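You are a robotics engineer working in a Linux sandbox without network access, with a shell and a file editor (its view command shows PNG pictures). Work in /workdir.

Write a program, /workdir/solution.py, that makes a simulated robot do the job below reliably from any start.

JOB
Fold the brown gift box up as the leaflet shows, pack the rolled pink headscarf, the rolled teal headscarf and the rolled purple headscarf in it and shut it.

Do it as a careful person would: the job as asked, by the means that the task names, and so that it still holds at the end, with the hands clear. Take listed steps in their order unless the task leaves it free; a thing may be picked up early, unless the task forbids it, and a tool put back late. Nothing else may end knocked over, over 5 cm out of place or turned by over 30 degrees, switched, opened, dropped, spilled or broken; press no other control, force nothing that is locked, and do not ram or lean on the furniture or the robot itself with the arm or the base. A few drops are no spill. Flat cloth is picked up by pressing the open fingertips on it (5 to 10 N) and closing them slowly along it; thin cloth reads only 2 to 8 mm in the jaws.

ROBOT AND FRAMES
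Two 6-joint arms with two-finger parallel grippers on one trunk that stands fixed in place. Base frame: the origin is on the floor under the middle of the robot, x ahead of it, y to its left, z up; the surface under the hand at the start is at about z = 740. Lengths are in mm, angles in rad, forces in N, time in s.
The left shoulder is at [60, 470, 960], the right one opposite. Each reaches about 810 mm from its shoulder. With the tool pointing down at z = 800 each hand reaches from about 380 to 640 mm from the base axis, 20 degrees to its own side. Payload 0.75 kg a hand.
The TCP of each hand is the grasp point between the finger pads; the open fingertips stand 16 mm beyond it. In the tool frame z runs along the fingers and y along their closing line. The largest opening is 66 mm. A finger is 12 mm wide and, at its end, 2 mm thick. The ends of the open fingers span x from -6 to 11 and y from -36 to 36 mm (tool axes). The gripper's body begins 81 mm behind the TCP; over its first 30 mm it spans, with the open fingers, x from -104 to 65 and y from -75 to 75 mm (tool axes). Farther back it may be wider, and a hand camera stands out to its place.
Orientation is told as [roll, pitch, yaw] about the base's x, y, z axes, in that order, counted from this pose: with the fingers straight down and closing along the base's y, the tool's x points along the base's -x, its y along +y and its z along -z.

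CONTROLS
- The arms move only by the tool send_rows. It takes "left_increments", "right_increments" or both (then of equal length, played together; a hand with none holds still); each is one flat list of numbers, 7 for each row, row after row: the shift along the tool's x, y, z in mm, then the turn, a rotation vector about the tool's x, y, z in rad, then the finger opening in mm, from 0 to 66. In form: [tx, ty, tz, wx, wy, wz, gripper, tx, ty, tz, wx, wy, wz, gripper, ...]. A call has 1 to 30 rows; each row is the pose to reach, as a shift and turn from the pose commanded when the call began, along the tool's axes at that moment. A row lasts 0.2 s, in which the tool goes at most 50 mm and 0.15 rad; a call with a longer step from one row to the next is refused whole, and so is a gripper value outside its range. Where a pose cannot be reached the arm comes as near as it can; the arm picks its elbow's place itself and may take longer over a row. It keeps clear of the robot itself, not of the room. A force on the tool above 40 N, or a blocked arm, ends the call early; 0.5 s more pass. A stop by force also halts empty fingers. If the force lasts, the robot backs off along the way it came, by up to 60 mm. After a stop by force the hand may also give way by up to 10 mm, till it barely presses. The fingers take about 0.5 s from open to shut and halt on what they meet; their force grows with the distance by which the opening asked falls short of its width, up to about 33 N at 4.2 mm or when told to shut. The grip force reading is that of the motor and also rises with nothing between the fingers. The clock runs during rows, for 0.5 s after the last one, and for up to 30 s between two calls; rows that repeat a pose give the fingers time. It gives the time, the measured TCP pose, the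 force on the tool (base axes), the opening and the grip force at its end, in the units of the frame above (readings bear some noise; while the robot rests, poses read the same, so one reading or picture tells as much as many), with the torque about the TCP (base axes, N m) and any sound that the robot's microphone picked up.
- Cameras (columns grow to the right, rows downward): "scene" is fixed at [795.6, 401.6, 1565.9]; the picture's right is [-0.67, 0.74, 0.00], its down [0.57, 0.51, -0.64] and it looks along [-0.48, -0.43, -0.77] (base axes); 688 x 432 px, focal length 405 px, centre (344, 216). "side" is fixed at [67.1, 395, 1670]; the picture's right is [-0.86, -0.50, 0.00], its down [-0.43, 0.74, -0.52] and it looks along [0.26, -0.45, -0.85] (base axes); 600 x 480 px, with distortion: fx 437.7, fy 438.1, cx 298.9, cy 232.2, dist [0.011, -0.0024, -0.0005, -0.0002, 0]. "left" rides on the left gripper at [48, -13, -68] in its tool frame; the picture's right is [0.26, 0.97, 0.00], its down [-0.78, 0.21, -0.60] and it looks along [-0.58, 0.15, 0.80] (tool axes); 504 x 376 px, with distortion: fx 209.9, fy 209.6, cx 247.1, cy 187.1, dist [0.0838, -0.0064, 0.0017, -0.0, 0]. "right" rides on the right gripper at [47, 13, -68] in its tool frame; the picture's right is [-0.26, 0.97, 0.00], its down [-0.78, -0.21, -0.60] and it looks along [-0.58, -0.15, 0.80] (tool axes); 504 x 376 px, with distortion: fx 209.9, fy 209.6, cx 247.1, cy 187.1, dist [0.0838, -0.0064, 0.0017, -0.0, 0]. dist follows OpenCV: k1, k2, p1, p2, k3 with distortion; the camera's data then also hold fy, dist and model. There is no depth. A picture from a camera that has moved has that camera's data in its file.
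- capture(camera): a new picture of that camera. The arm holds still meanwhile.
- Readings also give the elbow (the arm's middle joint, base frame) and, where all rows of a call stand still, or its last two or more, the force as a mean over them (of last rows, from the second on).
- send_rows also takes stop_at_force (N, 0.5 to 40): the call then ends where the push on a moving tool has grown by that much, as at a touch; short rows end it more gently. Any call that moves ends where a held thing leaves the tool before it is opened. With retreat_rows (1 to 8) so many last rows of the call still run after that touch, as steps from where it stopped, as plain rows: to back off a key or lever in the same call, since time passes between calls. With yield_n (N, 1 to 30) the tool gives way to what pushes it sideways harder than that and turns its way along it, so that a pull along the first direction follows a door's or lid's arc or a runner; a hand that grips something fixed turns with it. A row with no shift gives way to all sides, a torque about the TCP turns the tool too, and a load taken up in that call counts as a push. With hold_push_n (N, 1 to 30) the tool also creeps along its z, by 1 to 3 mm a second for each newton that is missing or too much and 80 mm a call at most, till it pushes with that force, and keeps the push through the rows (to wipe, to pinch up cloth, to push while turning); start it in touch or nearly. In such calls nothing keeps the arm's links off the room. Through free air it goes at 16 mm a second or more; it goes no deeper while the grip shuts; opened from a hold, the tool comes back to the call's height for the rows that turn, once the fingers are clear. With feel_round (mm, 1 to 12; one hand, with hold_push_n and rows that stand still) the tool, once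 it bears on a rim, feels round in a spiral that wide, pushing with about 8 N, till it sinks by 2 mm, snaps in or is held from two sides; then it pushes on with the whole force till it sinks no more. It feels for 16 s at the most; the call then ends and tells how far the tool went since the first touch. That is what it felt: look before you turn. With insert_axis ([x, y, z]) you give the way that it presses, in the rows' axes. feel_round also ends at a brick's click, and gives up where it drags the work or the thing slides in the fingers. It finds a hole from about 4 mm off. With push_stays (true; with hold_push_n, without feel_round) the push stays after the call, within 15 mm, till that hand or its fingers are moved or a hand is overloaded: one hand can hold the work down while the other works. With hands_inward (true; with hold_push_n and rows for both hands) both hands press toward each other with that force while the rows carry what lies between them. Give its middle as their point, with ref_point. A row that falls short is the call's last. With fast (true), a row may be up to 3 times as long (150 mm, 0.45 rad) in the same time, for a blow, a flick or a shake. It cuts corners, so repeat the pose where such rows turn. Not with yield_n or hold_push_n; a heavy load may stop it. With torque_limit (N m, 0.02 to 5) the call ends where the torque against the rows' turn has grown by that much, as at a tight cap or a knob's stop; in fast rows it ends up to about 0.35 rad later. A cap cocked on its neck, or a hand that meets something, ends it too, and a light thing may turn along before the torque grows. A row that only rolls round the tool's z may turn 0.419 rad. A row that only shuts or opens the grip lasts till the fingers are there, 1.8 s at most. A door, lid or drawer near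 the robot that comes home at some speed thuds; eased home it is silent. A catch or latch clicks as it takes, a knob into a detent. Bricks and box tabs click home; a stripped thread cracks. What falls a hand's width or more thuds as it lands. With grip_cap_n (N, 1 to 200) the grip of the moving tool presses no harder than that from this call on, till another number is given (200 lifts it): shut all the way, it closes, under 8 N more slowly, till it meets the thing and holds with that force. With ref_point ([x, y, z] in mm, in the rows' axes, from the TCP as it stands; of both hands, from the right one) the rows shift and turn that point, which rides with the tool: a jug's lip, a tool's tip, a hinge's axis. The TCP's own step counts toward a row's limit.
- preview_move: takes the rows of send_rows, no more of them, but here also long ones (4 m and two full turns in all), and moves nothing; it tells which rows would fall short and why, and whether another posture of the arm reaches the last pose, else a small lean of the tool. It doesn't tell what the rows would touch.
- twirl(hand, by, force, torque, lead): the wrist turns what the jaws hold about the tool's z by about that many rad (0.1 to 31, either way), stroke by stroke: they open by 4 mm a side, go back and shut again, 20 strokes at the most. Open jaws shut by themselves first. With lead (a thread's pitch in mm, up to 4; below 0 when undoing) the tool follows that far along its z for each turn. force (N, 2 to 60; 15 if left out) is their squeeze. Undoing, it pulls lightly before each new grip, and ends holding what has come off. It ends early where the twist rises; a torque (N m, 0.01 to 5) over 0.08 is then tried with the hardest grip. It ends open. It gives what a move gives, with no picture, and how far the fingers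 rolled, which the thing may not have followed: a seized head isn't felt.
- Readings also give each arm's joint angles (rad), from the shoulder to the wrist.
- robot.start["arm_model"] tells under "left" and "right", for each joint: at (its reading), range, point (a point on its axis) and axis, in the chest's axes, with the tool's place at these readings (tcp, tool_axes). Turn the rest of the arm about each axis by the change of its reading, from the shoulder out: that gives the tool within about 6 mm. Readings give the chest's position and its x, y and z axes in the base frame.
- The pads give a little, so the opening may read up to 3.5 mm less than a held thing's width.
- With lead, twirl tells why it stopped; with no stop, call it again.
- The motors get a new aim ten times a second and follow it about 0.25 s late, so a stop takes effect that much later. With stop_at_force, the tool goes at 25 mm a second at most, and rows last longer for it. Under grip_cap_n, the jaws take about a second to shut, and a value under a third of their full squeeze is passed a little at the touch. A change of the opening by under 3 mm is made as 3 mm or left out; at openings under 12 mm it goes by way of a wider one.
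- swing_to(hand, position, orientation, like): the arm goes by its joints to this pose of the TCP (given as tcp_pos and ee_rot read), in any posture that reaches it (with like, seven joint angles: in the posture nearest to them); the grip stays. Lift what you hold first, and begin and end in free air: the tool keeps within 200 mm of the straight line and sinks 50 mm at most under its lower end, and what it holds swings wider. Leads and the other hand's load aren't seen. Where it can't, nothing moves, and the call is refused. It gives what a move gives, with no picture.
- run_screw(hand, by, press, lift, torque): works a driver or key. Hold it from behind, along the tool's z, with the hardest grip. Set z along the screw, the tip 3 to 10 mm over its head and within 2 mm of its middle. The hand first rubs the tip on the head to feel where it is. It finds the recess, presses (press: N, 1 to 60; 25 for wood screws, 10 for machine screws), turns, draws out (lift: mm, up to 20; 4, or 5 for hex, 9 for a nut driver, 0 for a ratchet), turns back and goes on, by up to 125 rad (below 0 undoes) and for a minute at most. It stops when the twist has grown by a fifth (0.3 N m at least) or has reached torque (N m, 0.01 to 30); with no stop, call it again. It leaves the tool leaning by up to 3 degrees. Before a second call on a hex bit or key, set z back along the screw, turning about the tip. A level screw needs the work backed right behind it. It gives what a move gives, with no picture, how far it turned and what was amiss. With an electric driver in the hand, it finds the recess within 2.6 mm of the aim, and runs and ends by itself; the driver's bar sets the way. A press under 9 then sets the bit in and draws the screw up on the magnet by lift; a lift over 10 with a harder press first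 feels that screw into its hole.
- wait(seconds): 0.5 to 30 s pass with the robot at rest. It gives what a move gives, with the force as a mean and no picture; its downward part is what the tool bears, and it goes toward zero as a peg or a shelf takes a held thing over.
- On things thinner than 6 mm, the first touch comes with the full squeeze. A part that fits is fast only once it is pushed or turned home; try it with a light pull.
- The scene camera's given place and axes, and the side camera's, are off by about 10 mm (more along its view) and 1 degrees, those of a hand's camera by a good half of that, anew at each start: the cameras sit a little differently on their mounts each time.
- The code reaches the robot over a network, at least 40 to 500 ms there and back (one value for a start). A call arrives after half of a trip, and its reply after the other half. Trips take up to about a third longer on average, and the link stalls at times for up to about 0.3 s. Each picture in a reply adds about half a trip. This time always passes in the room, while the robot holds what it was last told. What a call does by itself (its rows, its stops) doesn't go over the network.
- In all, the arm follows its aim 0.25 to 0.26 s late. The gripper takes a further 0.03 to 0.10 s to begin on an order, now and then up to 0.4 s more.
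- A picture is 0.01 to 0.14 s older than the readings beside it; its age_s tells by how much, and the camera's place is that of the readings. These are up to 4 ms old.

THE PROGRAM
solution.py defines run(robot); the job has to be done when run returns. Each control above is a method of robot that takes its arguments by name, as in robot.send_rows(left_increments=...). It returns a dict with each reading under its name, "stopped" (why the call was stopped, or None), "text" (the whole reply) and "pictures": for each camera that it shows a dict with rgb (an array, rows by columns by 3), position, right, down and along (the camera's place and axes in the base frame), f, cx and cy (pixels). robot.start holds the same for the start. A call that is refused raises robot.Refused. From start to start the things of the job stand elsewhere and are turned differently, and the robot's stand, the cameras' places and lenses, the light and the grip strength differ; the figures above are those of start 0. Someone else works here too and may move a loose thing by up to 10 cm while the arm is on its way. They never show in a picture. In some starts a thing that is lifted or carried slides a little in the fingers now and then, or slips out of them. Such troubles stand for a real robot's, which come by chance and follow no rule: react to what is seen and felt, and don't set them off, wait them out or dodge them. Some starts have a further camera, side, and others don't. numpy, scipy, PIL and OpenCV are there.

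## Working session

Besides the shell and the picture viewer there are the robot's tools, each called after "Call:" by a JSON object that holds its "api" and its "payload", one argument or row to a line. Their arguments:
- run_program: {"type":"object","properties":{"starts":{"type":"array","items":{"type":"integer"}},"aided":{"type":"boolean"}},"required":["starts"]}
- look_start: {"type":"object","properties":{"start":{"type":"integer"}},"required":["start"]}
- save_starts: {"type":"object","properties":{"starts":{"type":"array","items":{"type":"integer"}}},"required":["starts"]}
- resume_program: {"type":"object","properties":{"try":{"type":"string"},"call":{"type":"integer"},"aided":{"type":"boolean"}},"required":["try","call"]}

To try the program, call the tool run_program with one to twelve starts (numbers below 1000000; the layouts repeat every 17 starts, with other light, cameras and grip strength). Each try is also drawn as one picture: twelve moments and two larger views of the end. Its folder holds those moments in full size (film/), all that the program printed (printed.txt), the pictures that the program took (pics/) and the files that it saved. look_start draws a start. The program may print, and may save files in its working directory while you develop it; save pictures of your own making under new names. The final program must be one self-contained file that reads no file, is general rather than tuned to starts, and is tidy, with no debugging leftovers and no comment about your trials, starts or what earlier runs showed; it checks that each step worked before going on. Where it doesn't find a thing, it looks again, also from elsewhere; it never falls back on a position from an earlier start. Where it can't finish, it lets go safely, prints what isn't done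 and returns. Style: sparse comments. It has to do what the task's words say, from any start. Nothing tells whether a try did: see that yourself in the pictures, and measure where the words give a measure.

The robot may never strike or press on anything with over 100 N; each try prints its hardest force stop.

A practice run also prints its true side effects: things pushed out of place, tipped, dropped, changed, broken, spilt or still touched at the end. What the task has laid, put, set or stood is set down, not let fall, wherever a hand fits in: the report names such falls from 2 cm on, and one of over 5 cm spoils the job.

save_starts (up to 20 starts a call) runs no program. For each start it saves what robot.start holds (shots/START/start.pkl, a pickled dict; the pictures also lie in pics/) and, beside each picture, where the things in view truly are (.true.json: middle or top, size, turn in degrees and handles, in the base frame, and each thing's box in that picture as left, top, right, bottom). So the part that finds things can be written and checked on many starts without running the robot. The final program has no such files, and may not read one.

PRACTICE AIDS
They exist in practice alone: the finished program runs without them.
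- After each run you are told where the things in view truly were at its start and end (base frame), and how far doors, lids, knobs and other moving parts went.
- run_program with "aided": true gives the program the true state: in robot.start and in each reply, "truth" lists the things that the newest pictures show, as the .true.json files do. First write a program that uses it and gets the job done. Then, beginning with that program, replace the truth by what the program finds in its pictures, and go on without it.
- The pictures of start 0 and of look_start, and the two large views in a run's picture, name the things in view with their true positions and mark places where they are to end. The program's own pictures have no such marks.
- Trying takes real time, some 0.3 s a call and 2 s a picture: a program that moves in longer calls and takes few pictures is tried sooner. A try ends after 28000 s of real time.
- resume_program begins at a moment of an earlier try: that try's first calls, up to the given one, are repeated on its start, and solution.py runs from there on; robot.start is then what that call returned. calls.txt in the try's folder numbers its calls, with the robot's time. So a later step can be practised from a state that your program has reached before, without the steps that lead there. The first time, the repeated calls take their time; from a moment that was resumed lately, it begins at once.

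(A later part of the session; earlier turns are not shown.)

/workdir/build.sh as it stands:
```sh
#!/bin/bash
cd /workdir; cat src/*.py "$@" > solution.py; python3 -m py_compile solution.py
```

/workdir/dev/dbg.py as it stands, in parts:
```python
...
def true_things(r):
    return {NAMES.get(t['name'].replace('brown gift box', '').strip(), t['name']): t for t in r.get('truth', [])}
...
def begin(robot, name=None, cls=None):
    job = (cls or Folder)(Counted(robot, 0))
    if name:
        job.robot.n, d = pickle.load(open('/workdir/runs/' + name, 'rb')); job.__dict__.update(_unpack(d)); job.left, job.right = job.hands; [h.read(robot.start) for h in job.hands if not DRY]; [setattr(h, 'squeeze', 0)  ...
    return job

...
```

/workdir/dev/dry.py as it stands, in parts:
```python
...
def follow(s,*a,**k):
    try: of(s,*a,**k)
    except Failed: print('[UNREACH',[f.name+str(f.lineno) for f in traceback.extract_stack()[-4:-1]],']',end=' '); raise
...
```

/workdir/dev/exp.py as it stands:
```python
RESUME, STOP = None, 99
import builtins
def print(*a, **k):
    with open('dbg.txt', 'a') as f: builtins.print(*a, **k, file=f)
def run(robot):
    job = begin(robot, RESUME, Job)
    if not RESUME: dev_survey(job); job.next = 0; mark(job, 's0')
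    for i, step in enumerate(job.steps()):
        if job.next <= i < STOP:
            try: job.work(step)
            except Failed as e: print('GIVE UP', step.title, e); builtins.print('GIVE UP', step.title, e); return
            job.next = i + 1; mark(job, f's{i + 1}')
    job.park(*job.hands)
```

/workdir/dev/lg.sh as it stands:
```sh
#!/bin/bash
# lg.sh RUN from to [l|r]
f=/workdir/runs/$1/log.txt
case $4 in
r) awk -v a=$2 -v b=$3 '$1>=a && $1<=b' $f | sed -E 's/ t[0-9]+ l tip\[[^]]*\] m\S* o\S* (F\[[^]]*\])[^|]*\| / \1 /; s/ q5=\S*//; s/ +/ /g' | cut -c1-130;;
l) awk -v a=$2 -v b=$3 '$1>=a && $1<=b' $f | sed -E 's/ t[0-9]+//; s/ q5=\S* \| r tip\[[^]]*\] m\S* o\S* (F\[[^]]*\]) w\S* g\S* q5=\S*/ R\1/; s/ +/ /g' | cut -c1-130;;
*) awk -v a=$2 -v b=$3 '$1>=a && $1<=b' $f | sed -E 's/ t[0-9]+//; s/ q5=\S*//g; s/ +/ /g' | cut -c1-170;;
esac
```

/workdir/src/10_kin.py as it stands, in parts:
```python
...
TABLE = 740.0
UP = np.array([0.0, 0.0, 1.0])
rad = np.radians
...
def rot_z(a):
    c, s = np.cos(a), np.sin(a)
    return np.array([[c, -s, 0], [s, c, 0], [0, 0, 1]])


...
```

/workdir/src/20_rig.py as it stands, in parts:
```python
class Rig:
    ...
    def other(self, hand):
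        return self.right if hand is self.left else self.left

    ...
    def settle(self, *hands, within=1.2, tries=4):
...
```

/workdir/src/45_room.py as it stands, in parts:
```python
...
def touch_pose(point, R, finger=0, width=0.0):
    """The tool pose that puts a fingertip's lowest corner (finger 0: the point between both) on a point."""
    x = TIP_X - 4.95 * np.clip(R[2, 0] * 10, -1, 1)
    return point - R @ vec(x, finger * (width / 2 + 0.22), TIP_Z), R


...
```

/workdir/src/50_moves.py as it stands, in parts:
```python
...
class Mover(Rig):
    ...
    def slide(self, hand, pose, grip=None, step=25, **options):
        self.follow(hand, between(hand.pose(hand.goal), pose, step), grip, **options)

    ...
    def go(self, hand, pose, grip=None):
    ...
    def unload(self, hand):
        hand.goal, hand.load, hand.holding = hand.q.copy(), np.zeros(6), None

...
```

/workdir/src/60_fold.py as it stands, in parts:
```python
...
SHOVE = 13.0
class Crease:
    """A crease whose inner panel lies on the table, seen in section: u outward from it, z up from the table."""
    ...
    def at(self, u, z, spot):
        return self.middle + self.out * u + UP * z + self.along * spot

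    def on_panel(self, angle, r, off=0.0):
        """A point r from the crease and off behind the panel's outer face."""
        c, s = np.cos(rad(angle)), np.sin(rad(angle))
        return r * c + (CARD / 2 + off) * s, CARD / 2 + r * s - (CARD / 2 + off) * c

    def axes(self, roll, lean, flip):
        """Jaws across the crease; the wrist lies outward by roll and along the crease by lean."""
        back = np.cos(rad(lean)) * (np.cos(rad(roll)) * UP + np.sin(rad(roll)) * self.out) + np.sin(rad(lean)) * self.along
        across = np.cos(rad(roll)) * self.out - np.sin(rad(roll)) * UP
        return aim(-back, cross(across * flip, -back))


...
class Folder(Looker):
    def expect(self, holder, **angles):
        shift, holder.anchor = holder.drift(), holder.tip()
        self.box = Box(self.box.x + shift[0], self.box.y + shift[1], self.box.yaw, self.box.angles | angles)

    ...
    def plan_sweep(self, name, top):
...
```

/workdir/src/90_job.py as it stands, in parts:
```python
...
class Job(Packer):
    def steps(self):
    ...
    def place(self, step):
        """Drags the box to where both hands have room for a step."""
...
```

```bash
cd /workdir; dev/lg.sh 055_start29 967 975 l; echo; dev/lg.sh 055_start29 1006 1012 l; echo; dev/lg.sh 055_start29 1152 1160 r; echo;  dev/lg.sh 055_start31 97 107; echo; dev/lg.sh 055_start31 303 313; echo; dev/lg.sh 055_start26 224 234; grep -hE "^  [0-9]+ (sweep|poked)" runs/055_*/dbg.txt | awk '{if ($2=="sweep") {s=$0; sub(/ w[0-9].*/,"",s)} else {t=$0; sub(/ w[0-9].*/,"",t); u=$0; sub(/.*\{/,"{",u); print s, t, u}}' | sed -E 's/ +/ /g' | cut -c1-170
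```

```text
967 l tip[274.6 120.7 766.1] m350.7 o9 F[0. 1.3 1.1] w66.0 g0 RF[ 2.4 2.7 19.3] 
968 l tip[276.8 124.4 746.2] m21.4 o3 F[ 0.4 -0.1 1. ] w66.0 g0 RF[ 1.5 4. 18.6] 
969 l tip[273. 120.8 745.9] m3.0 o10 F[ 1.4 -1. -0.4] w66.0 g0 RF[ 3. 3.3 19.6] 
970 l tip[275.8 124.2 745.8] m2.0 o12 F[-0.3 -0.2 -1.2] w66.0 g0 RF[ 1.9 2.8 19.3] 
971 l tip[274.8 121.2 745.9] m1.4 o12 F[ 0.4 0.9 -0.5] w66.0 g0 RF[ 2. 3.5 20.1] 
972 l tip[282.4 122.2 742.9] m7.8 o35 F[-14.9 3.5 5.2] w66.0 g0 RF[ 8.9 4.2 16.8] 
973 l tip[322.1 135.5 772.5] m52.9 o19 F[ 0.1 -0.3 -1.5] w66.0 g0 RF[ 7.7 3.9 14.5] 
975 l tip[269.6 121.6 777.5] m54.7 o13 F[ 1.5 -2.2 -2.4] w66.0 g0 RF[-0.3 -0.6 20.4] 

1006 l tip[276.6 123.6 766.9] m159.2 o9 F[-1.3 1.2 -0.3] w66.0 g0 RF[-0.5 1. 21. ] 
1007 l tip[279.4 124.8 746.5] m21.0 o2 F[0.1 0. 0.5] w66.0 g0 RF[-0.2 1. 20.3] 
1008 l tip[277. 124.3 744.8] m1.8 o9 F[ 0.7 -1.2 0.3] w66.0 g0 RF[ 0.5 0.9 21.3] 
1009 l tip[278.3 125.5 746.5] m1.0 o15 F[ 0.6 -0.5 -1.4] w66.0 g0 RF[-0.8 1. 22.1] 
1010 l tip[284.6 126.2 742.7] m8.0 o34 F[-17.1 3.1 10.9] w66.0 g0 RF[ 5.1 0.8 15.7] 
1011 l tip[324.7 139.4 772.1] m53.2 o20 F[-1.1 0. -2.2] w66.0 g0 RF[ 5.2 0.5 14.7] 

1152 F[ 2.4 -1. 22.1] r tip[292. 137.9 768. ] m574.6 o14 F[-1.9 -4.5 1.2] w66.0 g0 
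1153 F[ 3.2 -1. 22.8] r tip[300.3 134.9 746. ] m23.8 o15 F[-1.7 -4.9 1.9] w66.0 g0 
1154 F[ 3.7 -0.8 22.8] r tip[296.2 134.8 744.8] m4.6 o29 F[ 2. 5.3 -1.9] w66.0 g0 
1155 F[ 1.9 -0.7 21.7] r tip[297.9 134. 745.7] m3.7 o29 F[-0.7 -0.5 -1.4] w66.0 g0 
1156 F[ 2.9 -1.4 22.1] r tip[301.1 135.3 748.9] m2.8 o27 F[ 0.6 -0.7 -1.2] w66.0 g0 
1157 F[ 2.9 -1.7 22.1] r tip[296.3 137.2 749. ] m2.6 o21 F[ 0.5 2. -1.3] w66.0 g0 
1158 F[ 8.9 1. 25.2] r tip[304.6 134.3 745.3] m7.3 o68 F[-12.4 -1.3 2.2] w66.0 g0 
1159 F[10.9 -0.2 25. ] r tip[311.1 132.8 767.1] m23.6 o78 F[-12.5 1.1 0.4] w66.0 g0 

97 l tip[231.3 33.4 746.5] m24.3 o10 F[-1.3 3.4 4.5] w36.1 g0 | r tip[ 285.7 -371.7 974.7] m2.6 o5 F[0.9 0. 0.4] w66.0 g0 
98 l tip[231.2 33.5 746. ] m0.9 o20 F[-0.3 0.2 22.2] w36.3 g0 | r tip[ 285.7 -371.7 974.7] m2.6 o5 F[ 1.7 1.1 -0.3] w66.0 g0 
100 l tip[231.3 32.9 746.5] m0.8 o20 F[-0.4 1.4 21.7] w36.3 g1 | r tip[370.6 -64.1 760.8] m401.4 o11 F[-2.3 -2.9 1.3] w40.0 g0 
101 l tip[232.1 33.2 746.6] m1.4 o21 F[-0.8 1.7 22.7] w36.3 g1 | r tip[374.3 -65.1 743.1] m24.4 o5 F[-0.2 -0.9 1.4] w40.0 g0 
102 l tip[231.9 33.6 745.6] m1.6 o20 F[ 0.5 2.3 23.1] w36.3 g0 | r tip[370.8 -65.2 742.5] m4.5 o22 F[ 3.2 2.5 -1.5] w40.0 g0 
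103 l tip[231.9 33.6 745.6] m1.6 o20 F[-1.1 1.3 23.1] w36.3 g0 | r tip[372.1 -63.7 746.8] m0.9 o20 F[ 2.3 3. -1.2] w40.0 g0 
104 l tip[231.5 33.7 745.8] m1.2 o24 F[-9.1 1.8 21.2] w36.1 g1 | r tip[366.4 -63.1 743.6] m7.0 o53 F[14.7 -1.9 2.9] w41.8 g6 
105 l tip[231.3 32.9 745.8] m1.3 o25 F[-7. 0.3 19.1] w36.5 g2 | r tip[302. -40.5 760.5] m71.0 o20 F[ 2.3 3.9 -1.2] w40.0 g0 
107 l tip[230.8 33.3 745.5] m1.3 o19 F[-0.5 -0.1 22.7] w36.5 g1 | r tip[375.8 -64.8 781.3] m81.3 o13 F[-1.5 -2.5 0.6] w40.0 g0 

303 l tip[404.8 -42.6 744.8] m2.3 o33 F[-0.2 0.9 18.9] w36.1 g0 | r tip[ 286.1 -371.7 976.8] m3.6 o5 F[ 0.9 0.3 -0.4] w66.0 g0 
305 l tip[405.6 -42.1 744.9] m1.6 o33 F[ 1.5 -1.3 21. ] w36.1 g0 | r tip[ 277.1 -112.1 765.3] m361.7 o9 F[-1.4 -3. 0.8] w66.0 g0 
306 l tip[405.2 -41.6 744.2] m1.9 o32 F[ 0.5 -1.6 20.4] w36.1 g0 | r tip[ 275.7 -113.7 745.1] m22.3 o3 F[0.3 0. 0.8] w66.0 g0 
307 l tip[405.2 -41.6 744.2] m1.9 o32 F[ 0.8 -1.6 21.6] w36.1 g0 | r tip[ 275.3 -117.2 745. ] m3.9 o18 F[ 0.1 0.4 -1.7] w66.0 g0 
308 l tip[405.2 -41.6 744.2] m1.9 o32 F[ 0.2 -0.9 21.1] w36.1 g0 | r tip[ 275.2 -113.3 746. ] m1.9 o18 F[-0.5 0.7 -1.5] w66.0 g0 
309 l tip[405.2 -41.6 744.2] m1.9 o32 F[ 1.1 -1.1 20.9] w36.1 g0 | r tip[ 276.7 -113.3 746.1] m0.7 o12 F[ 0.6 -0.4 0. ] w66.0 g0 
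310 l tip[405.2 -42.4 745.4] m1.9 o38 F[ 6. 0.7 17.5] w36.1 g0 | r tip[ 283.3 -111.6 742.9] m7.6 o35 F[-16.1 -5. 5.1] w66.0 g0 
311 l tip[405.1 -40.6 744.3] m1.8 o38 F[ 3.3 4.4 17. ] w35.2 g0 | r tip[ 324.9 -117.1 779.3] m57.3 o19 F[-0.7 0.6 -1.4] w66.0 g0 
313 l tip[405.3 -41. 744.5] m1.5 o32 F[-1.7 2.6 22.2] w35.2 g0 | r tip[ 274.7 -113.5 782.6] m50.8 o13 F[ 2.3 2.2 -1.2] w66.0 g0 

225 l tip[406.2 -27.2 743.7] m2.2 o47 F[-1.4 0.4 20.9] w36.1 g0 | r tip[270.7 -87.5 764.9] m375.6 o7 F[-2.1 -1.8 0.6] w66.0 g0 
226 l tip[406.6 -27.7 744.4] m1.9 o47 F[-1.1 -0.3 20.5] w36.1 g0 | r tip[274. -87.4 745.7] m23.4 o4 F[-1.2 -1. 1.1] w66.0 g0 
227 l tip[406.6 -27.7 744.4] m1.9 o47 F[ 0. -0.2 20.5] w36.1 g0 | r tip[269.5 -82.5 748.8] m3.6 o10 F[ 1.6 2.3 -1.3] w66.0 g0 
228 l tip[406.6 -27.7 744.4] m1.9 o47 F[-0.9 0.2 20.6] w36.1 g0 | r tip[275.7 -87.3 747.2] m5.5 o4 F[-1.4 0.2 1.3] w66.0 g0 
229 l tip[406.6 -27.7 744.4] m1.9 o47 F[-1. 0.2 20.2] w36.1 g0 | r tip[268.9 -86. 745.6] m3.1 o8 F[ 0.6 0. -0.2] w66.0 g0 
230 l tip[406.6 -27.7 744.4] m1.9 o47 F[-1.5 0.8 21.1] w36.1 g0 | r tip[272.3 -86.7 746.9] m2.4 o12 F[ 0.4 0.6 -1.1] w66.0 g0 
231 l tip[406. -27.7 744.1] m2.2 o54 F[ 6.3 1.6 17.7] w35.6 g0 | r tip[278.9 -85.2 743.4] m8.9 o31 F[-15.4 -5.2 5.2] w66.0 g0 
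232 l tip[406.1 -26.9 744.5] m1.4 o54 F[ 6.5 0.1 18.9] w35.2 g0 | r tip[323.1 -93.4 779.9] m60.1 o13 F[ 0.2 0.7 -1.8] w66.0 g0 
234 l tip[406.2 -27. 744.5] m1.3 o47 F[-0.2 0.3 22. ] w35.2 g0 | r tip[267.4 -84. 782.5] m56.9 o10 F[ 1.6 2.8 -1.9] w66.0 g0 
 77 sweep side+ left [-30. -15. -1. 66. 20. 12.] 10 85 poked tips [-30.3 36.3 36. 32.2] {'side+': 41.1}
 166 sweep side- right [-30. -15. -1. 66. 6. 12.] 7 175 poked tips [-35.5 42.2 30.6 36.8] {'side-': 50.5}
 421 sweep top right [-30. -15. -1. 40. 20. 40.] -1 430 poked tips [-5.3 44.9 37. 39.9] {'top': 37.2, 'inner': 14.9}
 636 sweep wing+ left [ 0. 0. -1. 66. 20. 12.] 12 644 poked tips [-37.5 27.4 28.7 22.1] {'wing+': 35.4}
 722 sweep wing- right [-18. -28. 1. 66. 12. 12.] 8 731 poked tips [-34. 29. 32.2 24.8] {'wing-': 37.0}
 779 sweep flap left [30. 0. 1. 40. 20. 12.] 13 788 poked tips [-20.7 38.2 21.2 33. ] {'flap': 56.3}
 166 sweep side+ right [30. 28. 1. 66. 12. 12.] 7 173 poked tips [-29.6 36.1 36.7 31.7] {'side+': 40.6}
 245 sweep side- right [-30. 0. 1. 66. 6. 40.] 9 253 poked tips [-31.5 37.9 34.8 33.3] {'side-': 44.5}
 514 sweep top right [-30. -28. -1. 40. 20. 40.] -2 522 poked tips [-4.5 42.4 37.3 37.4] {'top': 32.2, 'inner': 14.6}
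 722 sweep wing+ left [-18. 0. -1. 66. 12. 12.] 10 729 poked tips [-35.7 31.6 30.6 27.1] {'wing+': 42.3}
 803 sweep wing- right [-18. -28. 1. 66. 12. 12.] 8 812 poked tips [-33.2 28.2 33.1 23.7] {'wing-': 35.6}
 861 sweep flap left [30. 0. 1. 40. 20. 12.] 13 867 poked tips [-24.2 41.8 16.9 36.3] {'flap': 60.2}
 76 sweep side+ right [30. 0. 1. 66. 20. 12.] 13 85 poked tips [-29.8 33.2 36.4 28.2] {'side+': 35.2}
 224 sweep side- right [-30. -15. -1. 66. 6. 12.] 7 233 poked tips [-62.4 42. 3.6 35. ] {'side-': 1.5}
 263 sweep side- right [-30. -15. -1. 66. 6. 12.] 7 270 poked tips [-42.5 41.3 23.7 35.9] {'side-': 65.0}
 609 sweep top right [-30. -15. -1. 40. 20. 40.] -1 618 poked tips [-3.3 42.1 39.1 37.2] {'top': 31.7, 'inner': 14.9}
 856 sweep wing+ left [-18. -15. -1. 66. 20. 40.] 9 864 poked tips [-37.4 32.9 28.9 28.6] {'wing+': 45.5}
 935 sweep wing- right [-18. -15. 1. 66. 12. 40.] 7 944 poked tips [-37. 30.4 29.2 26. ] {'wing-': 43.1}
 992 sweep flap left [30. 0. 1. 40. 20. 12.] 13 999 poked tips [-25.1 42. 16.3 36.2] {'flap': 64.8}
 77 sweep side+ left [-30. -28. 1. 66. 12. 12.] 8 86 poked tips [-30.9 37.5 35.5 33.6] {'side+': 42.8}
 164 sweep side- right [-30. 0. 1. 66. 6. 40.] 10 173 poked tips [-36.2 38.1 30.2 33.1] {'side-': 45.2}
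 470 sweep top right [-30. -15. -1. 40. 20. 40.] -2 478 poked tips [-5.3 43.5 36.1 38.6] {'top': 35.5, 'inner': 14.9}
 687 sweep wing+ left [ 0. 0. -1. 66. 6. 12.] 6 694 poked tips [-36.1 32.7 30.2 28. ] {'wing+': 42.4}
 766 sweep wing- right [-18. -28. 1. 66. 12. 12.] 7 775 poked tips [-32.1 25.5 34.3 21.2] {'wing-': 31.9}
 821 sweep flap left [30. 0. 1. 66. 20. 12.] 12 828 poked tips [-47.6 40.5 18.7 34.8] {'flap': 62.1}
 78 sweep side+ left [-30. 0. -1. 66. 6. 12.] 10 86 poked tips [-29.7 36.1 36.5 31.2] {'side+': 40.4}
 288 sweep side- left [30. 0. 1. 66. 12. 12.] 8 293 poked tips [-51.2 48.3 14.8 40.3] {'side-': 12.7}
 664 sweep top right [-30. -15. 1. 40. 20. 40.] -3 672 poked tips [-5.3 42.6 36.2 37.5] {'top': 32.2, 'inner': 17.0}
 883 sweep wing+ left [-18. 0. -1. 66. 20. 12.] 11 890 poked tips [-37.4 29.6 28.8 24.7] {'wing+': 35.9}
 966 sweep wing- left [ 0. 0. 1. 66. 6. 12.] 9 974 poked tips [-67.1 35.8 -1.1 29.3] {}
 1005 sweep wing- left [ 0. 0. 1. 66. 6. 12.] 9 1012 poked tips [-67. 35.3 -1. 28.8] {}
 1043 sweep wing- left [ 0. 0. 1. 66. 6. 12.] 11 1050 poked tips [-65.3 36.1 0.7 29.4] {}
 1080 sweep wing- left [ 0. 0. 1. 66. 12. 12.] 13 1085 poked tips [-65.2 36.6 0.9 30. ] {}
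 1116 sweep wing- left [18. 0. -1. 66. 12. 40.] 10 1122 poked tips [-63.2 37.2 2.8 30.3] {}
 1151 sweep wing- right [ 0. -28. 1. 66. 12. 12.] 11 1160 poked tips [-33.3 26.9 33.1 22.8] {'wing-': 35.6}
 1208 sweep flap left [ 0 0 1 40 20 12] 12 1217 poked tips [-19.1 40. 22.7 35. ] {'flap': 63.3}
 99 sweep side+ right [30. 0. 1. 40. 20. 40.] 7 106 poked tips [-59.8 23.7 -20. 17.2] {}
 159 sweep side+ right [30. 0. 1. 40. 20. 40.] 9 168 poked tips [-5.7 35.8 36.3 31. ] {'side+': 39.4}
 304 sweep side- right [-30. 0. 1. 66. 6. 40.] 9 312 poked tips [-58.5 43. 7.4 35.5] {}
 343 sweep side- right [-30. 0. 1. 66. 6. 40.] 10 349 poked tips [-32.7 38.7 33.6 34.2] {'side-': 45.2}
 695 sweep top right [-30. -28. -1. 40. 20. 40.] -3 704 poked tips [-2.7 43.1 39.3 38.1] {'top': 31.9, 'inner': 17.2}
 913 sweep wing+ left [-18. 0. -1. 66. 20. 40.] 12 918 poked tips [-35.7 29.5 30.6 24.7] {'wing+': 38.8}
 998 sweep wing- left [18. 15. 1. 66. 6. 12.] 4 1003 poked tips [-41.5 35.6 24.8 30.4] {'wing-': 54.0}
 1050 sweep flap left [30. 0. 1. 40. 20. 12.] 13 1056 poked tips [-23.8 41.6 16.9 36.2] {'flap': 70.7}
```

```bash
cd /workdir; cat > dev/pokes.py <<'E'
import sys,re,glob
for d in sorted(glob.glob(f'/workdir/runs/{sys.argv[1]}')):
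    try: log={int(l.split()[0]):l for l in open(d+'/log.txt')}
    except FileNotFoundError: continue
    for l in open(d+'/dbg.txt'):
        m=re.match(r'  (\d+) sweep (\S+) (\w+) (\[.*?\])',l)
        if m: name,hand,how=m[2],m[3],re.sub(r' +',' ',m[4]); continue
        m=re.match(r'  (\d+) poked tips \[(.*?)\].*(\{.*\})',l)
        if m:
            n=int(m[1]); ang=eval(m[3]).get(name,0); out=[]
            for k in (n-3,n-2,n-1):
                s=log[k].split('|')[hand=='right']; g=re.search(r'tip\[(.*?)\] m\S+ o(\d+) F\[(.*?)\] w(\S+)',s)
                out.append(f"{g[1].split()[2]} o{g[2]} F[{' '.join(g[3].split())}]" if k>n-3 else g[1].split()[2])
            print(d[-7:].replace('tart',''),n,name,hand[0],how,'OK ' if ang>25 else 'BAD',f'{ang:.0f}','u=%.0f'%float(m[2].split()[2]),' | '.join(out))
E
python3 dev/pokes.py '05[45]*' | grep -v " top " | sort -k3,3 -k4,4 | cut -c1-150
```

```text
_s6 1019 flap l [30. 0. 1. 40. 20. 12.] OK  50 u=24 745.2 | 742. o40 F[1.2 13.1 3.9] | 772.6 o43 F[1.3 12. 4.7]
s19 788 flap l [30. 0. 1. 40. 20. 12.] OK  56 u=21 746.6 | 742.1 o33 F[-0.1 13.3 0.4] | 775.6 o33 F[2.3 10.4 5.6]
s22 867 flap l [30. 0. 1. 40. 20. 12.] OK  60 u=17 746.4 | 742.6 o38 F[0.1 13.1 4.5] | 779.1 o34 F[3.8 8.3 3.7]
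s26 999 flap l [30. 0. 1. 40. 20. 12.] OK  65 u=16 745.6 | 742.8 o37 F[-0.8 13. 3.7] | 779.1 o32 F[2. 8.9 5.3]
s28 828 flap l [30. 0. 1. 66. 20. 12.] OK  62 u=19 746.4 | 742.5 o42 F[-2.7 16. 5.6] | 777.7 o39 F[1.8 11.1 5.6]
s29 1217 flap l [ 0 0 1 40 20 12] OK  63 u=23 746.7 | 743.4 o42 F[-1.7 18.4 7.3] | 777.5 o41 F[-0.8 13.6 10.]
s31 1056 flap l [30. 0. 1. 40. 20. 12.] OK  71 u=17 745.6 | 742.5 o39 F[-2. 15.6 4.8] | 778.9 o34 F[4.5 7.7 5.6]
_s2 84 side+ l [-30. -15. -1. 66. 20. 12.] OK  44 u=35 747.1 | 743.4 o63 F[14.8 3.2 -0.8] | 775.6 o61 F[13.2 2.4 3.5]
_s6 119 side+ l [-30. 0. 1. 40. 20. 40.] OK  104 u=-4 745.8 | 741.8 o65 F[13.8 6.2 -0.4] | 771.5 o29 F[5.9 0.6 -1.7]
_s6 81 side+ l [-30. 0. 1. 40. 20. 40.] BAD 8 u=-38 745.7 | 742.4 o65 F[15.6 5.7 3.4] | 767.6 o10 F[1.6 -3.6 -1.2]
s19 85 side+ l [-30. -15. -1. 66. 20. 12.] OK  41 u=36 747. | 743. o62 F[13.7 2.5 0.2] | 775.5 o62 F[13.3 3.8 2.]
s28 86 side+ l [-30. -28. 1. 66. 12. 12.] OK  43 u=36 747.5 | 746.5 o64 F[13.1 1.8 1.4] | 777.9 o63 F[13. 1.7 3.3]
s29 86 side+ l [-30. 0. -1. 66. 6. 12.] OK  40 u=36 745.9 | 742.5 o55 F[13.1 1.7 2.1] | 773.7 o59 F[13.5 3.2 4.]
_s5 192 side+ r [30. 28. 1. 66. 12. 12.] OK  38 u=37 747.2 | 745.3 o52 F[10.1 -3.7 5.9] | 774. o55 F[17.3 1.6 4.7]
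_s9 82 side+ r [30. 0. 1. 66. 20. 12.] OK  29 u=37 745.4 | 743.2 o50 F[12.8 -1.7 5.] | 766.5 o54 F[17.1 -0.2 1.5]
s22 173 side+ r [30. 28. 1. 66. 12. 12.] OK  41 u=37 748.5 | 745.5 o56 F[13. -1.8 4.5] | 776.2 o58 F[15. -0.7 5.2]
s26 85 side+ r [30. 0. 1. 66. 20. 12.] OK  35 u=36 746.1 | 742.3 o50 F[12.5 -2.7 3.1] | 770.7 o54 F[15.7 -2.4 3.]
s31 106 side+ r [30. 0. 1. 40. 20. 40.] BAD 0 u=-20 746.8 | 743.6 o53 F[14.7 -1.9 2.9] | 760.5 o20 F[2.3 3.9 -1.2]
s31 168 side+ r [30. 0. 1. 40. 20. 40.] OK  39 u=36 746.2 | 743.6 o50 F[13.3 -3.6 2.6] | 773.4 o52 F[15. -2.9 3.2]
_s5 270 side- l [ 0 0 1 66 6 12] OK  29 u=40 746.9 | 743.2 o58 F[-15.3 4.8 6.9] | 765.7 o71 F[-15.1 1.9 1.5]
s29 293 side- l [30. 0. 1. 66. 12. 12.] BAD 13 u=15 746.5 | 743.3 o18 F[-11.1 5.9 1.4] | 784.3 o6 F[-1.2 0.1 -1.8]
_s2 175 side- r [-30. -28. -1. 66. 6. 12.] OK  46 u=31 748.4 | 745.7 o26 F[-13.4 -6.7 4.3] | 780.6 o28 F[-11.8 -5.7 4.2]
_s6 172 side- r [-30. -15. -1. 66. 6. 12.] OK  48 u=32 747. | 744.5 o31 F[-11.5 -8.1 0.7] | 780.5 o33 F[-8.2 -6. 3.]
_s9 229 side- r [-30. -15. -1. 66. 6. 12.] BAD 0 u=3 748.3 | 744.8 o38 F[-14.8 -3.7 3.] | 778.2 o21 F[-0.4 -1.2 -2.]
_s9 268 side- r [-30. 0. 1. 66. 6. 40.] OK  46 u=34 745.5 | 743.4 o41 F[-16.8 -4.7 3.8] | 777.2 o44 F[-13.7 -3.4 6.8]
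s19 175 side- r [-30. -15. -1. 66. 6. 12.] OK  50 u=31 747.1 | 744.1 o29 F[-14.8 -7.4 3.5] | 780.8 o28 F[-12.9 -8.5 8.1]
s22 253 side- r [-30. 0. 1. 66. 6. 40.] OK  44 u=35 745.3 | 743. o44 F[-14.6 -1.5 3.7] | 775.6 o48 F[-14.9 0. 5.2]
s26 233 side- r [-30. -15. -1. 66. 6. 12.] BAD 2 u=4 746.9 | 743.4 o31 F[-15.4 -5.2 5.2] | 779.9 o13 F[0.2 0.7 -1.8]
s26 270 side- r [-30. -15. -1. 66. 6. 12.] OK  65 u=24 748.1 | 743.7 o37 F[-14.3 -5.9 5.4] | 779.9 o32 F[-6.7 0.9 1.8]
s28 173 side- r [-30. 0. 1. 66. 6. 40.] OK  45 u=30 747.2 | 742.4 o26 F[-14.1 -4.6 1.1] | 775.6 o30 F[-11.4 -4. 2.9]
s31 312 side- r [-30. 0. 1. 66. 6. 40.] BAD 0 u=7 746.1 | 742.9 o35 F[-16.1 -5. 5.1] | 779.3 o19 F[-0.7 0.6 -1.4]
s31 349 side- r [-30. 0. 1. 66. 6. 40.] OK  45 u=34 746.2 | 742.6 o34 F[-14.5 -6.8 4.4] | 776.4 o38 F[-12.7 -5.5 5.2]
_s6 847 wing+ l [ 0. 0. -1. 66. 6. 12.] OK  36 u=31 744.7 | 741.5 o45 F[16.5 -1.6 4.5] | 766.5 o50 F[16.6 -0.6 3.]
s19 644 wing+ l [ 0. 0. -1. 66. 20. 12.] OK  35 u=29 746.3 | 742.2 o41 F[15.7 0.2 3.8] | 764.8 o44 F[15.4 1.4 2.7]
s22 729 wing+ l [-18. 0. -1. 66. 12. 12.] OK  42 u=31 745.5 | 742.9 o35 F[14.8 -0.3 3.6] | 769.4 o38 F[16.2 -0.2 3.9]
s26 864 wing+ l [-18. -15. -1. 66. 20. 40.] OK  46 u=29 747.5 | 743.5 o35 F[14.1 3.5 1.9] | 772. o37 F[13.8 2.8 5.4]
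s28 694 wing+ l [ 0. 0. -1. 66. 6. 12.] OK  42 u=30 745.5 | 743.7 o44 F[15.6 2. 4.4] | 770.3 o46 F[14.8 -0.3 5.6]
s29 890 wing+ l [-18. 0. -1. 66. 20. 12.] OK  36 u=29 745.1 | 743.1 o30 F[13.9 2.7 0.4] | 767.1 o34 F[13.6 0.9 1.5]
s31 918 wing+ l [-18. 0. -1. 66. 20. 40.] OK  39 u=31 745.4 | 742.4 o41 F[13.8 1.9 4.] | 767.1 o45 F[15.5 2. 3.6]
_s6 897 wing- l [ 0. 0. -1. 66. 12. 40.] BAD 0 u=-0 746.9 | 742.3 o30 F[-16.1 2.8 7.8] | 772.2 o9 F[-0.7 0. -1.9]
_s6 934 wing- l [ 0. 0. -1. 66. 12. 40.] BAD 0 u=0 747.3 | 742.6 o34 F[-14.5 3. 5.9] | 772.6 o20 F[-0.3 -0.3 -1.9]
_s6 969 wing- l [ 0. 0. -1. 66. 12. 40.] OK  51 u=24 747.2 | 742.2 o33 F[-14.7 3. 4.9] | 769.7 o36 F[-11.6 1.3 2.3]
s29 1012 wing- l [ 0. 0. 1. 66. 6. 12.] BAD 0 u=-1 746.5 | 742.7 o34 F[-17.1 3.1 10.9] | 772.1 o20 F[-1.1 0. -2.2]
s29 1050 wing- l [ 0. 0. 1. 66. 6. 12.] BAD 0 u=1 745.9 | 742.4 o33 F[-14.9 2.9 5.] | 772.7 o19 F[-1.6 -0.2 -2.2]
s29 1085 wing- l [ 0. 0. 1. 66. 12. 12.] BAD 0 u=1 745.4 | 742.8 o33 F[-16. 4. 7.2] | 773.3 o19 F[-0.4 0.9 -1.1]
s29 1122 wing- l [18. 0. -1. 66. 12. 40.] BAD 0 u=3 746.5 | 742.6 o30 F[-12.3 3.1 2.2] | 773.7 o20 F[0. -0.4 -1.9]
s29 974 wing- l [ 0. 0. 1. 66. 6. 12.] BAD 0 u=-1 745.9 | 742.9 o35 F[-14.9 3.5 5.2] | 772.5 o19 F[0.1 -0.3 -1.5]
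s31 1003 wing- l [18. 15. 1. 66. 6. 12.] OK  54 u=25 748.1 | 743.7 o29 F[-15. 3.6 5.4] | 774.3 o32 F[-15.4 6.5 6.5]
s19 731 wing- r [-18. -28. 1. 66. 12. 12.] OK  37 u=32 749.7 | 745.5 o64 F[-13.4 -3.8 2.6] | 769.2 o69 F[-12.4 -1.5 1.5]
s22 812 wing- r [-18. -28. 1. 66. 12. 12.] OK  36 u=33 750.8 | 744.9 o70 F[-15.2 -1.6 3.2] | 768.3 o79 F[-12.5 -0.8 0.8]
s26 944 wing- r [-18. -15. 1. 66. 12. 40.] OK  43 u=29 749.1 | 743.3 o69 F[-12. -0.6 3.3] | 769.5 o73 F[-12.3 0.5 2.2]
s28 775 wing- r [-18. -28. 1. 66. 12. 12.] OK  32 u=34 746.4 | 745.3 o68 F[-14.3 -4.4 3.8] | 765.6 o79 F[-14.1 0.6 -0.3]
s29 1160 wing- r [ 0. -28. 1. 66. 12. 12.] OK  36 u=33 749. | 745.3 o68 F[-12.4 -1.3 2.2] | 767.1 o78 F[-12.5 1.1 0.4]
```

```bash
cd /workdir; grep MARK runs/055_start29/dbg.txt | tr '\n' ' '; cp dev/exp.py dev/exp_full.py
cat > dev/exp_poke.py <<'E'
import builtins
def print(*a, **k):
    with open('dbg.txt', 'a') as f: builtins.print(*a, **k, file=f)
def test_poke(job, hand, name, variant, spot, lean, flip, width):
    self = job
    crease = Crease(self.box, name)
    R = crease.axes(np.degrees(4.5 / width), lean, flip)
    pose = lambda u, z: touch_pose(crease.at(u, z, spot), R, flip, width)
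    force = lambda u, z: crease.out * u + UP * z
    rim = crease.width
    def show(tag):
        p, Rr = hand.pose(); t = touch_pose(p * 0, Rr, flip, hand.width)[0]
        T = true_things(job.robot.capture(camera=hand.name)); b = T.get('base', {}); w = T.get(name, {})
        print(f'  {job.robot.n} {variant} {tag} u{(p - t - crease.middle) @ crease.out:.1f} z{(p - t)[2] - TABLE:.1f} F{hand.force} H{job.other(hand).force}', w.get('now'), w.get('pivot'), b.get('yaw'), {k: t['now'] for k, t in T.items() if k in ('lid', 'back')})
    self.go(hand, pose(rim + 7, 25), width)
    self.slide(hand, pose(rim + 6, 4), step=8)
    self.settle(hand, within=1.5)
    show('start')
    self.follow(hand, [pose(rim + u, 0.3) for u in (6, 6, 6, 3, 0, 0, 0, 0)],
                push=[force(u, z) for u, z in ((0, -2), (0, -4), (0, -4), (-2, -4), (-4, -4), (-7, -4), (1 - SHOVE, -3), (-SHOVE, -3))])
    show('shoved')
    arc = lambda angles: self.follow(hand, [pose(*crease.on_panel(a, rim, -0.5)) for a in angles],
                push=[force(*rot_z(rad(a))[:2, :2] @ (-SHOVE, 1 + min(a, 15) * 16 / rim)) for a in angles])
    if variant == 'step':
        for z in (-1.5, 0, 1):
            self.follow(hand, [pose(rim, 0.3)] * 2, push=force(-SHOVE, z)); show(f'relief {z}')
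        for a in (0, 2, 4, 6, 8):
            arc([a, a]); show(f'arc {a}')
    else:
        arc([0, 5, 8]); show('arc 8')
    self.unload(hand)
    self.follow(hand, [pose(rim + 6, 10)] * 2 + [pose(rim + 10, 25)], push=np.zeros(3))
    show('off')
def run(robot):
    job = begin(robot, '055_start29/s9.pkl', Job)
    step = job.steps()[9]
    job.place(step)
    hands = job.hands
    score, work, hold = job.plan_sweep('wing-', 176)
    print(work.hand.name, work.how, vars(job.box)['x'], job.box.y, job.box.yaw)
    job.hold(hold, 24)
    for v in ('fast', 'step', 'fast'):
        test_poke(job, work.hand, 'wing-', v, *work.how[:4])
        job.expect(hold.hand)
E
./build.sh dev/dbg.py dev/exp_poke.py
```

```text
MARK s0 70 MARK s1 159 MARK s2 330 MARK s3 456 MARK s4 491 MARK s5 563 MARK s6 629 MARK s7 711 MARK s8 841 MARK s9 925 MARK s10 1202 MARK s11 1252 MARK s12 1306 MARK s13 1356 MARK s14 1412 MARK s15 1462 MARK s16 1559 
```

Call:
{"api": "resume_program", "payload": {
  "try": "055_start29",
  "call": 925,
  "aided": true
}}

```text
start 29: the program ran to its end; ended at 1796 s after 81 calls; force stops 1, the hardest at 54 N; side effects: scarf box lid is still touched; picture: runs/056_start29/film.png
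truly, at the start (base frame, mm): brown gift box middle [310.0, 6.0, 741.0], turned 4.0 degrees; rolled pink headscarf middle [338.0, 391.0, 752.0], turned 83.0 degrees; brown gift box inside top [310.0, 7.0, 743.0], turned 4.0 degrees; rolled teal headscarf middle [415.0, -241.0, 752.0], turned -125.0 degrees; rolled purple headscarf middle [325.0, -401.0, 752.0], turned 40.0 degrees; brown gift box inner wall middle [320.0, -144.0, 741.0], turned to -0.0 degrees (shut 90.0, open 0.0); brown gift box wall top middle [319.0, -117.0, 741.0], turned to -0.0 degrees (shut 90.0, open 0.0); brown gift box front wall middle [317.0, -90.0, 741.0], turned to -0.0 degrees (shut 90.0, open 0.0); brown gift box right front ear middle [437.0, -83.0, 741.0], turned to -0.0 degrees (shut 90.0, open 0.0); brown gift box back wall middle [303.0, 101.0, 741.0], turned to -0.0 degrees (shut 90.0, open 0.0); brown gift box left back ear middle [183.0, 92.0, 741.0], turned to 0.0 degrees (shut 90.0, open 0.0); leaflet middle [588.0, -29.0, 873.0], turned -92.0 degrees; brown gift box lid middle [297.0, 191.0, 741.0], turned to -0.0 degrees (shut 90.0, open 0.0); brown gift box left side middle [190.0, -3.0, 741.0], turned to 0.0 degrees (shut 90.0, open 0.0); brown gift box left front ear middle [197.0, -100.0, 741.0], turned to -0.0 degrees (shut 90.0, open 0.0); brown gift box left lid wing middle [187.0, 187.0, 741.0], turned to 0.0 degrees (shut 90.0, open 0.0)
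truly, at the end (base frame, mm): brown gift box middle [388.0, -73.0, 742.0], turned -1.0 degrees; rolled pink headscarf middle [328.0, 519.0, 752.0], turned 90.0 degrees; brown gift box inside top [388.0, -71.0, 743.0], turned -1.0 degrees; rolled teal headscarf middle [452.0, -417.0, 752.0], turned -179.0 degrees; rolled purple headscarf middle [325.0, -401.0, 752.0], turned 40.0 degrees; brown gift box left lid wing middle [280.0, 118.0, 742.0], turned to 0.0 degrees (shut 90.0, open 0.0); brown gift box lid middle [390.0, 113.0, 741.0], turned to 0.0 degrees (shut 90.0, open 0.0); brown gift box right lid wing middle [482.0, 115.0, 760.0], turned to 91.1 degrees (shut 90.0, open 0.0); brown gift box back wall middle [389.0, 23.0, 741.0], turned to -0.0 degrees (shut 90.0, open 0.0); brown gift box right back ear middle [458.0, -1.0, 765.0], turned to 80.9 degrees (shut 90.0, open 0.0); brown gift box left back ear middle [319.0, 1.0, 765.0], turned to 80.8 degrees (shut 90.0, open 0.0); brown gift box lid flap middle [391.0, 199.0, 742.0], turned to 0.0 degrees (shut 90.0, open 0.0); brown gift box right side middle [484.0, -74.0, 766.0], turned to 90.1 degrees (shut 90.0, open 0.0); leaflet middle [593.0, -31.0, 873.0], turned -92.0 degrees; brown gift box left side middle [291.0, -72.0, 766.0], turned to 90.1 degrees (shut 90.0, open 0.0); brown gift box inner wall middle [387.0, -138.0, 767.0], turned to 99.2 degrees (shut 90.0, open 0.0)
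truly, parts that move: brown gift box inner wall turns from 90 (shut) to 0 (open) degrees: -0 at the start, -0 to 109.7 on the way, 99.2 at the end; brown gift box wall top turns from 90 (shut) to 0 (open) degrees: -0 at the start, -0.1 to 98.4 on the way, 79.8 at the end; brown gift box front wall turns from 90 (shut) to 0 (open) degrees: -0 at the start, -0 to 91.5 on the way, 89.5 at the end; brown gift box right front ear turns from 90 (shut) to 0 (open) degrees: -0 at the start, -17.2 to 157.3 on the way, 89.6 at the end; brown gift box back wall turns from 90 (shut) to 0 (open) degrees: -0 at the start, -0 to 0.2 on the way, -0 at the end; brown gift box left back ear turns from 90 (shut) to 0 (open) degrees: 0 at the start, -34 to 157 on the way, 80.8 at the end; brown gift box lid turns from 90 (shut) to 0 (open) degrees: -0 at the start, -0.5 to 0.1 on the way, 0 at the end; brown gift box left side turns from 90 (shut) to 0 (open) degrees: 0 at the start, 0 to 148.9 on the way, 90.1 at the end
```

```bash
cd /workdir; cat runs/056_start29/dbg.txt | cut -c1-200
```

```text
  940 dragged to [380. -85.   0.] lag [-0.7  2.2 -1.9 -2.1] [386.0, -71.0] 0.0  {}
 L957 base 3v 0.57 [ 4.9 12.8  0.1] {}  err [1.1 1.  0.3] 
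left (np.float64(0.0), 0, 1, 66, 6, 12) 384.86158479443463 -72.16523284883458 0.0016403038655721364
  968 fast start u45.8 z4.4 F[-0.2  0.7 -0.1] H[-1.4  0.9 21.3] 0.2 [294.0, 114.0, 741.0] 0.0 {'lid': 0.1, 'back': -0.0}
  970 fast shoved u38.9 z1.0 F[-14.4   2.9   3.9] H[ 7.3  2.4 17.8] 0.2 [294.0, 114.0, 741.0] 0.0 {'lid': 0.0, 'back': -0.0}
  972 fast arc 8 u37.9 z6.7 F[-10.2  -1.2  -4.1] H[ 6.4  3.1 16.7] 9.0 [295.0, 114.0, 741.0] 0.0 {'lid': 0.0, 'back': -0.0}
  974 fast off u51.3 z26.1 F[ 1.6 -1.1 -1. ] H[ 2.   4.4 22.8] 0.0 [295.0, 114.0, 741.0] 0.0 {'lid': 0.0, 'back': -0.0}
  977 step start u45.4 z4.1 F[-1.1  2.1  0.7] H[ 1.7  4.2 22. ] 0.0 [295.0, 114.0, 741.0] 0.0 {'lid': 0.0, 'back': -0.0}
  979 step shoved u39.0 z0.8 F[-14.5   0.9   3.6] H[ 3.7 -2.  17.5] 0.0 [296.0, 115.0, 741.0] 0.0 {'lid': 0.0, 'back': -0.0}
  981 step relief -1.5 u38.8 z0.7 F[-13.   -0.6   4.4] H[ 3.3 -1.2 17.2] -0.0 [296.0, 115.0, 741.0] 0.0 {'lid': 0.0, 'back': -0.0}
  983 step relief 0 u38.7 z0.5 F[-12.3  -1.1   3.3] H[ 4.3 -1.7 17.9] 0.0 [296.0, 115.0, 741.0] 0.0 {'lid': 0.0, 'back': -0.0}
  985 step relief 1 u38.9 z0.1 F[-13.4   2.   -1.4] H[ 4.5 -1.9 17.3] 0.1 [296.0, 115.0, 741.0] 0.0 {'lid': 0.0, 'back': -0.0}
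  987 step arc 0 u38.1 z0.5 F[-13.3   2.4  -1.1] H[ 4.4 -1.7 17.4] 0.3 [296.0, 115.0, 741.0] -1.0 {'lid': 0.0, 'back': -0.0}
  989 step arc 2 u37.7 z2.0 F[-11.6   1.4  -2.5] H[ 7.4  2.6 17.7] 1.8 [297.0, 115.0, 741.0] -1.0 {'lid': 0.0, 'back': -0.0}
  991 step arc 4 u38.0 z4.1 F[-12.1   0.1  -3.2] H[ 8.2  2.9 17.6] 5.1 [297.0, 115.0, 741.0] -1.0 {'lid': 0.0, 'back': -0.0}
  993 step arc 6 u38.1 z4.1 F[-11.1   0.6  -2.4] H[ 6.6  2.6 18.1] 5.5 [297.0, 115.0, 741.0] -1.0 {'lid': 0.0, 'back': -0.0}
  995 step arc 8 u38.0 z6.9 F[-11.5   0.6  -3.7] H[ 7.7  3.  18.4] 9.9 [297.0, 115.0, 741.0] -1.0 {'lid': 0.0, 'back': -0.0}
  997 step off u51.1 z26.3 F[ 0.9 -2.4 -1.3] H[-2.7 -1.8 23.3] 0.0 [297.0, 115.0, 741.0] -1.0 {'lid': 0.0, 'back': -0.0}
  1000 fast start u46.1 z3.5 F[-0.6 -0.8  0.6] H[-3.7 -1.  23.3] 0.0 [297.0, 115.0, 741.0] -1.0 {'lid': 0.0, 'back': -0.0}
  1002 fast shoved u38.8 z0.2 F[-15.7   2.    7.6] H[ 5.8  1.1 17.1] -0.0 [297.0, 115.0, 741.0] -1.0 {'lid': 0.0, 'back': -0.0}
  1004 fast arc 8 u36.9 z6.5 F[-11.4  -1.   -3.9] H[ 4.4 -1.4 17.4] 9.0 [298.0, 115.0, 741.0] -1.0 {'lid': 0.0, 'back': -0.0}
  1006 fast off u50.5 z25.9 F[ 1.4 -2.2 -1.2] H[-0.4  2.4 21.1] 0.0 [298.0, 115.0, 741.0] -1.0 {'lid': 0.0, 'back': -0.0}
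```

```bash
cd /workdir; python3 - <<'E'
from dev.sub import *
cut('dev/exp_poke.py',"    arc = lambda","    self.unload(hand)",'''    arc = lambda angles, N=SHOVE: self.follow(hand, [pose(*crease.on_panel(a, rim, -0.5)) for a in angles],
                push=[force(*rot_z(rad(a))[:2, :2] @ (-N, 1 + min(a, 15) * 16 / rim)) for a in angles])
    if variant == 'step':
        arc([0, 5, 8]); show('arc 8')
        for a in (11, 14, 17, 20):
            arc([a]); show(f'arc {a}')
    else:
        arc([0, 3, 6], SHOVE + 2); show('arc 6')
        N = SHOVE + 2 + np.clip(16 - hand.force @ crease.out, 0, 6)
        arc([6, 6], N); show(f'N {N:.1f}')
        for a in (10, 14, 17, 20, 25, 30):
            arc([a], N); show(f'arc {a}')
''')
sub('dev/exp_poke.py',"('fast', 'step', 'fast')","('step', 'fb')")
E
./build.sh dev/dbg.py dev/exp_poke.py
```

```text
(no output)
```

Call:
{"api": "resume_program", "payload": {
  "try": "055_start29",
  "call": 925,
  "aided": true
}}

```text
start 29: the program ran to its end; ended at 1795 s after 84 calls; force stops 0; side effects: scarf box lid is still touched; picture: runs/057_start29/film.png
truly, at the start (base frame, mm): brown gift box middle [310.0, 6.0, 741.0], turned 4.0 degrees; rolled pink headscarf middle [338.0, 391.0, 752.0], turned 83.0 degrees; brown gift box inside top [310.0, 7.0, 743.0], turned 4.0 degrees; rolled teal headscarf middle [415.0, -241.0, 752.0], turned -125.0 degrees; rolled purple headscarf middle [325.0, -401.0, 752.0], turned 40.0 degrees; brown gift box inner wall middle [320.0, -144.0, 741.0], turned to -0.0 degrees (shut 90.0, open 0.0); brown gift box wall top middle [319.0, -117.0, 741.0], turned to -0.0 degrees (shut 90.0, open 0.0); brown gift box front wall middle [317.0, -90.0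, 741.0], turned to -0.0 degrees (shut 90.0, open 0.0); brown gift box right front ear middle [437.0, -83.0, 741.0], turned to -0.0 degrees (shut 90.0, open 0.0); brown gift box back wall middle [303.0, 101.0, 741.0], turned to -0.0 degrees (shut 90.0, open 0.0); brown gift box left back ear middle [183.0, 92.0, 741.0], turned to 0.0 degrees (shut 90.0, open 0.0); leaflet middle [588.0, -29.0, 873.0], turned -92.0 degrees; brown gift box lid middle [297.0, 191.0, 741.0], turned to -0.0 degrees (shut 90.0, open 0.0); brown gift box left side middle [190.0, -3.0, 741.0], turned to 0.0 degrees (shut 90.0, open 0.0); brown gift box left front ear middle [197.0, -100.0, 741.0], turned to -0.0 degrees (shut 90.0, open 0.0); brown gift box left lid wing middle [187.0, 187.0, 741.0], turned to 0.0 degrees (shut 90.0, open 0.0)
truly, at the end (base frame, mm): brown gift box middle [388.0, -74.0, 742.0], turned -3.0 degrees; rolled pink headscarf middle [328.0, 519.0, 752.0], turned 90.0 degrees; brown gift box inside top [388.0, -72.0, 743.0], turned -3.0 degrees; rolled teal headscarf middle [452.0, -417.0, 752.0], turned -179.0 degrees; rolled purple headscarf middle [325.0, -401.0, 752.0], turned 40.0 degrees; brown gift box left lid wing middle [289.0, 121.0, 746.0], turned to 14.4 degrees (shut 90.0, open 0.0); brown gift box lid middle [398.0, 112.0, 741.0], turned to 0.0 degrees (shut 90.0, open 0.0); brown gift box back wall middle [393.0, 22.0, 741.0], turned to -0.0 degrees (shut 90.0, open 0.0); brown gift box right lid wing middle [490.0, 110.0, 760.0], turned to 91.0 degrees (shut 90.0, open 0.0); brown gift box right back ear middle [461.0, -6.0, 765.0], turned to 80.9 degrees (shut 90.0, open 0.0); brown gift box left back ear middle [322.0, 2.0, 765.0], turned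 to 80.8 degrees (shut 90.0, open 0.0); brown gift box lid flap middle [403.0, 198.0, 742.0], turned to 0.0 degrees (shut 90.0, open 0.0); brown gift box right side middle [484.0, -79.0, 766.0], turned to 90.1 degrees (shut 90.0, open 0.0); brown gift box left side middle [291.0, -69.0, 766.0], turned to 90.1 degrees (shut 90.0, open 0.0); leaflet middle [593.0, -31.0, 873.0], turned -92.0 degrees; brown gift box inner wall middle [384.0, -139.0, 767.0], turned to 99.2 degrees (shut 90.0, open 0.0)
truly, parts that move: brown gift box inner wall turns from 90 (shut) to 0 (open) degrees: -0 at the start, -0 to 99.2 on the way, 99.2 at the end; brown gift box wall top turns from 90 (shut) to 0 (open) degrees: -0 at the start, -0 to 79.8 on the way, 79.8 at the end; brown gift box front wall turns from 90 (shut) to 0 (open) degrees: -0 at the start, -0 to 89.5 on the way, 89.5 at the end; brown gift box right front ear turns from 90 (shut) to 0 (open) degrees: -0 at the start, -0 to -0 on the way, -0 at the end; brown gift box back wall turns from 90 (shut) to 0 (open) degrees: -0 at the start, -0 to -0 on the way, -0 at the end; brown gift box left back ear turns from 90 (shut) to 0 (open) degrees: 0 at the start, 0 to 80.9 on the way, 80.8 at the end; brown gift box lid turns from 90 (shut) to 0 (open) degrees: -0 at the start, -0 to -0 on the way, 0 at the end; brown gift box left side turns from 90 (shut) to 0 (open) degrees: 0 at the start, 0 to 90.1 on the way, 90.1 at the end
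```

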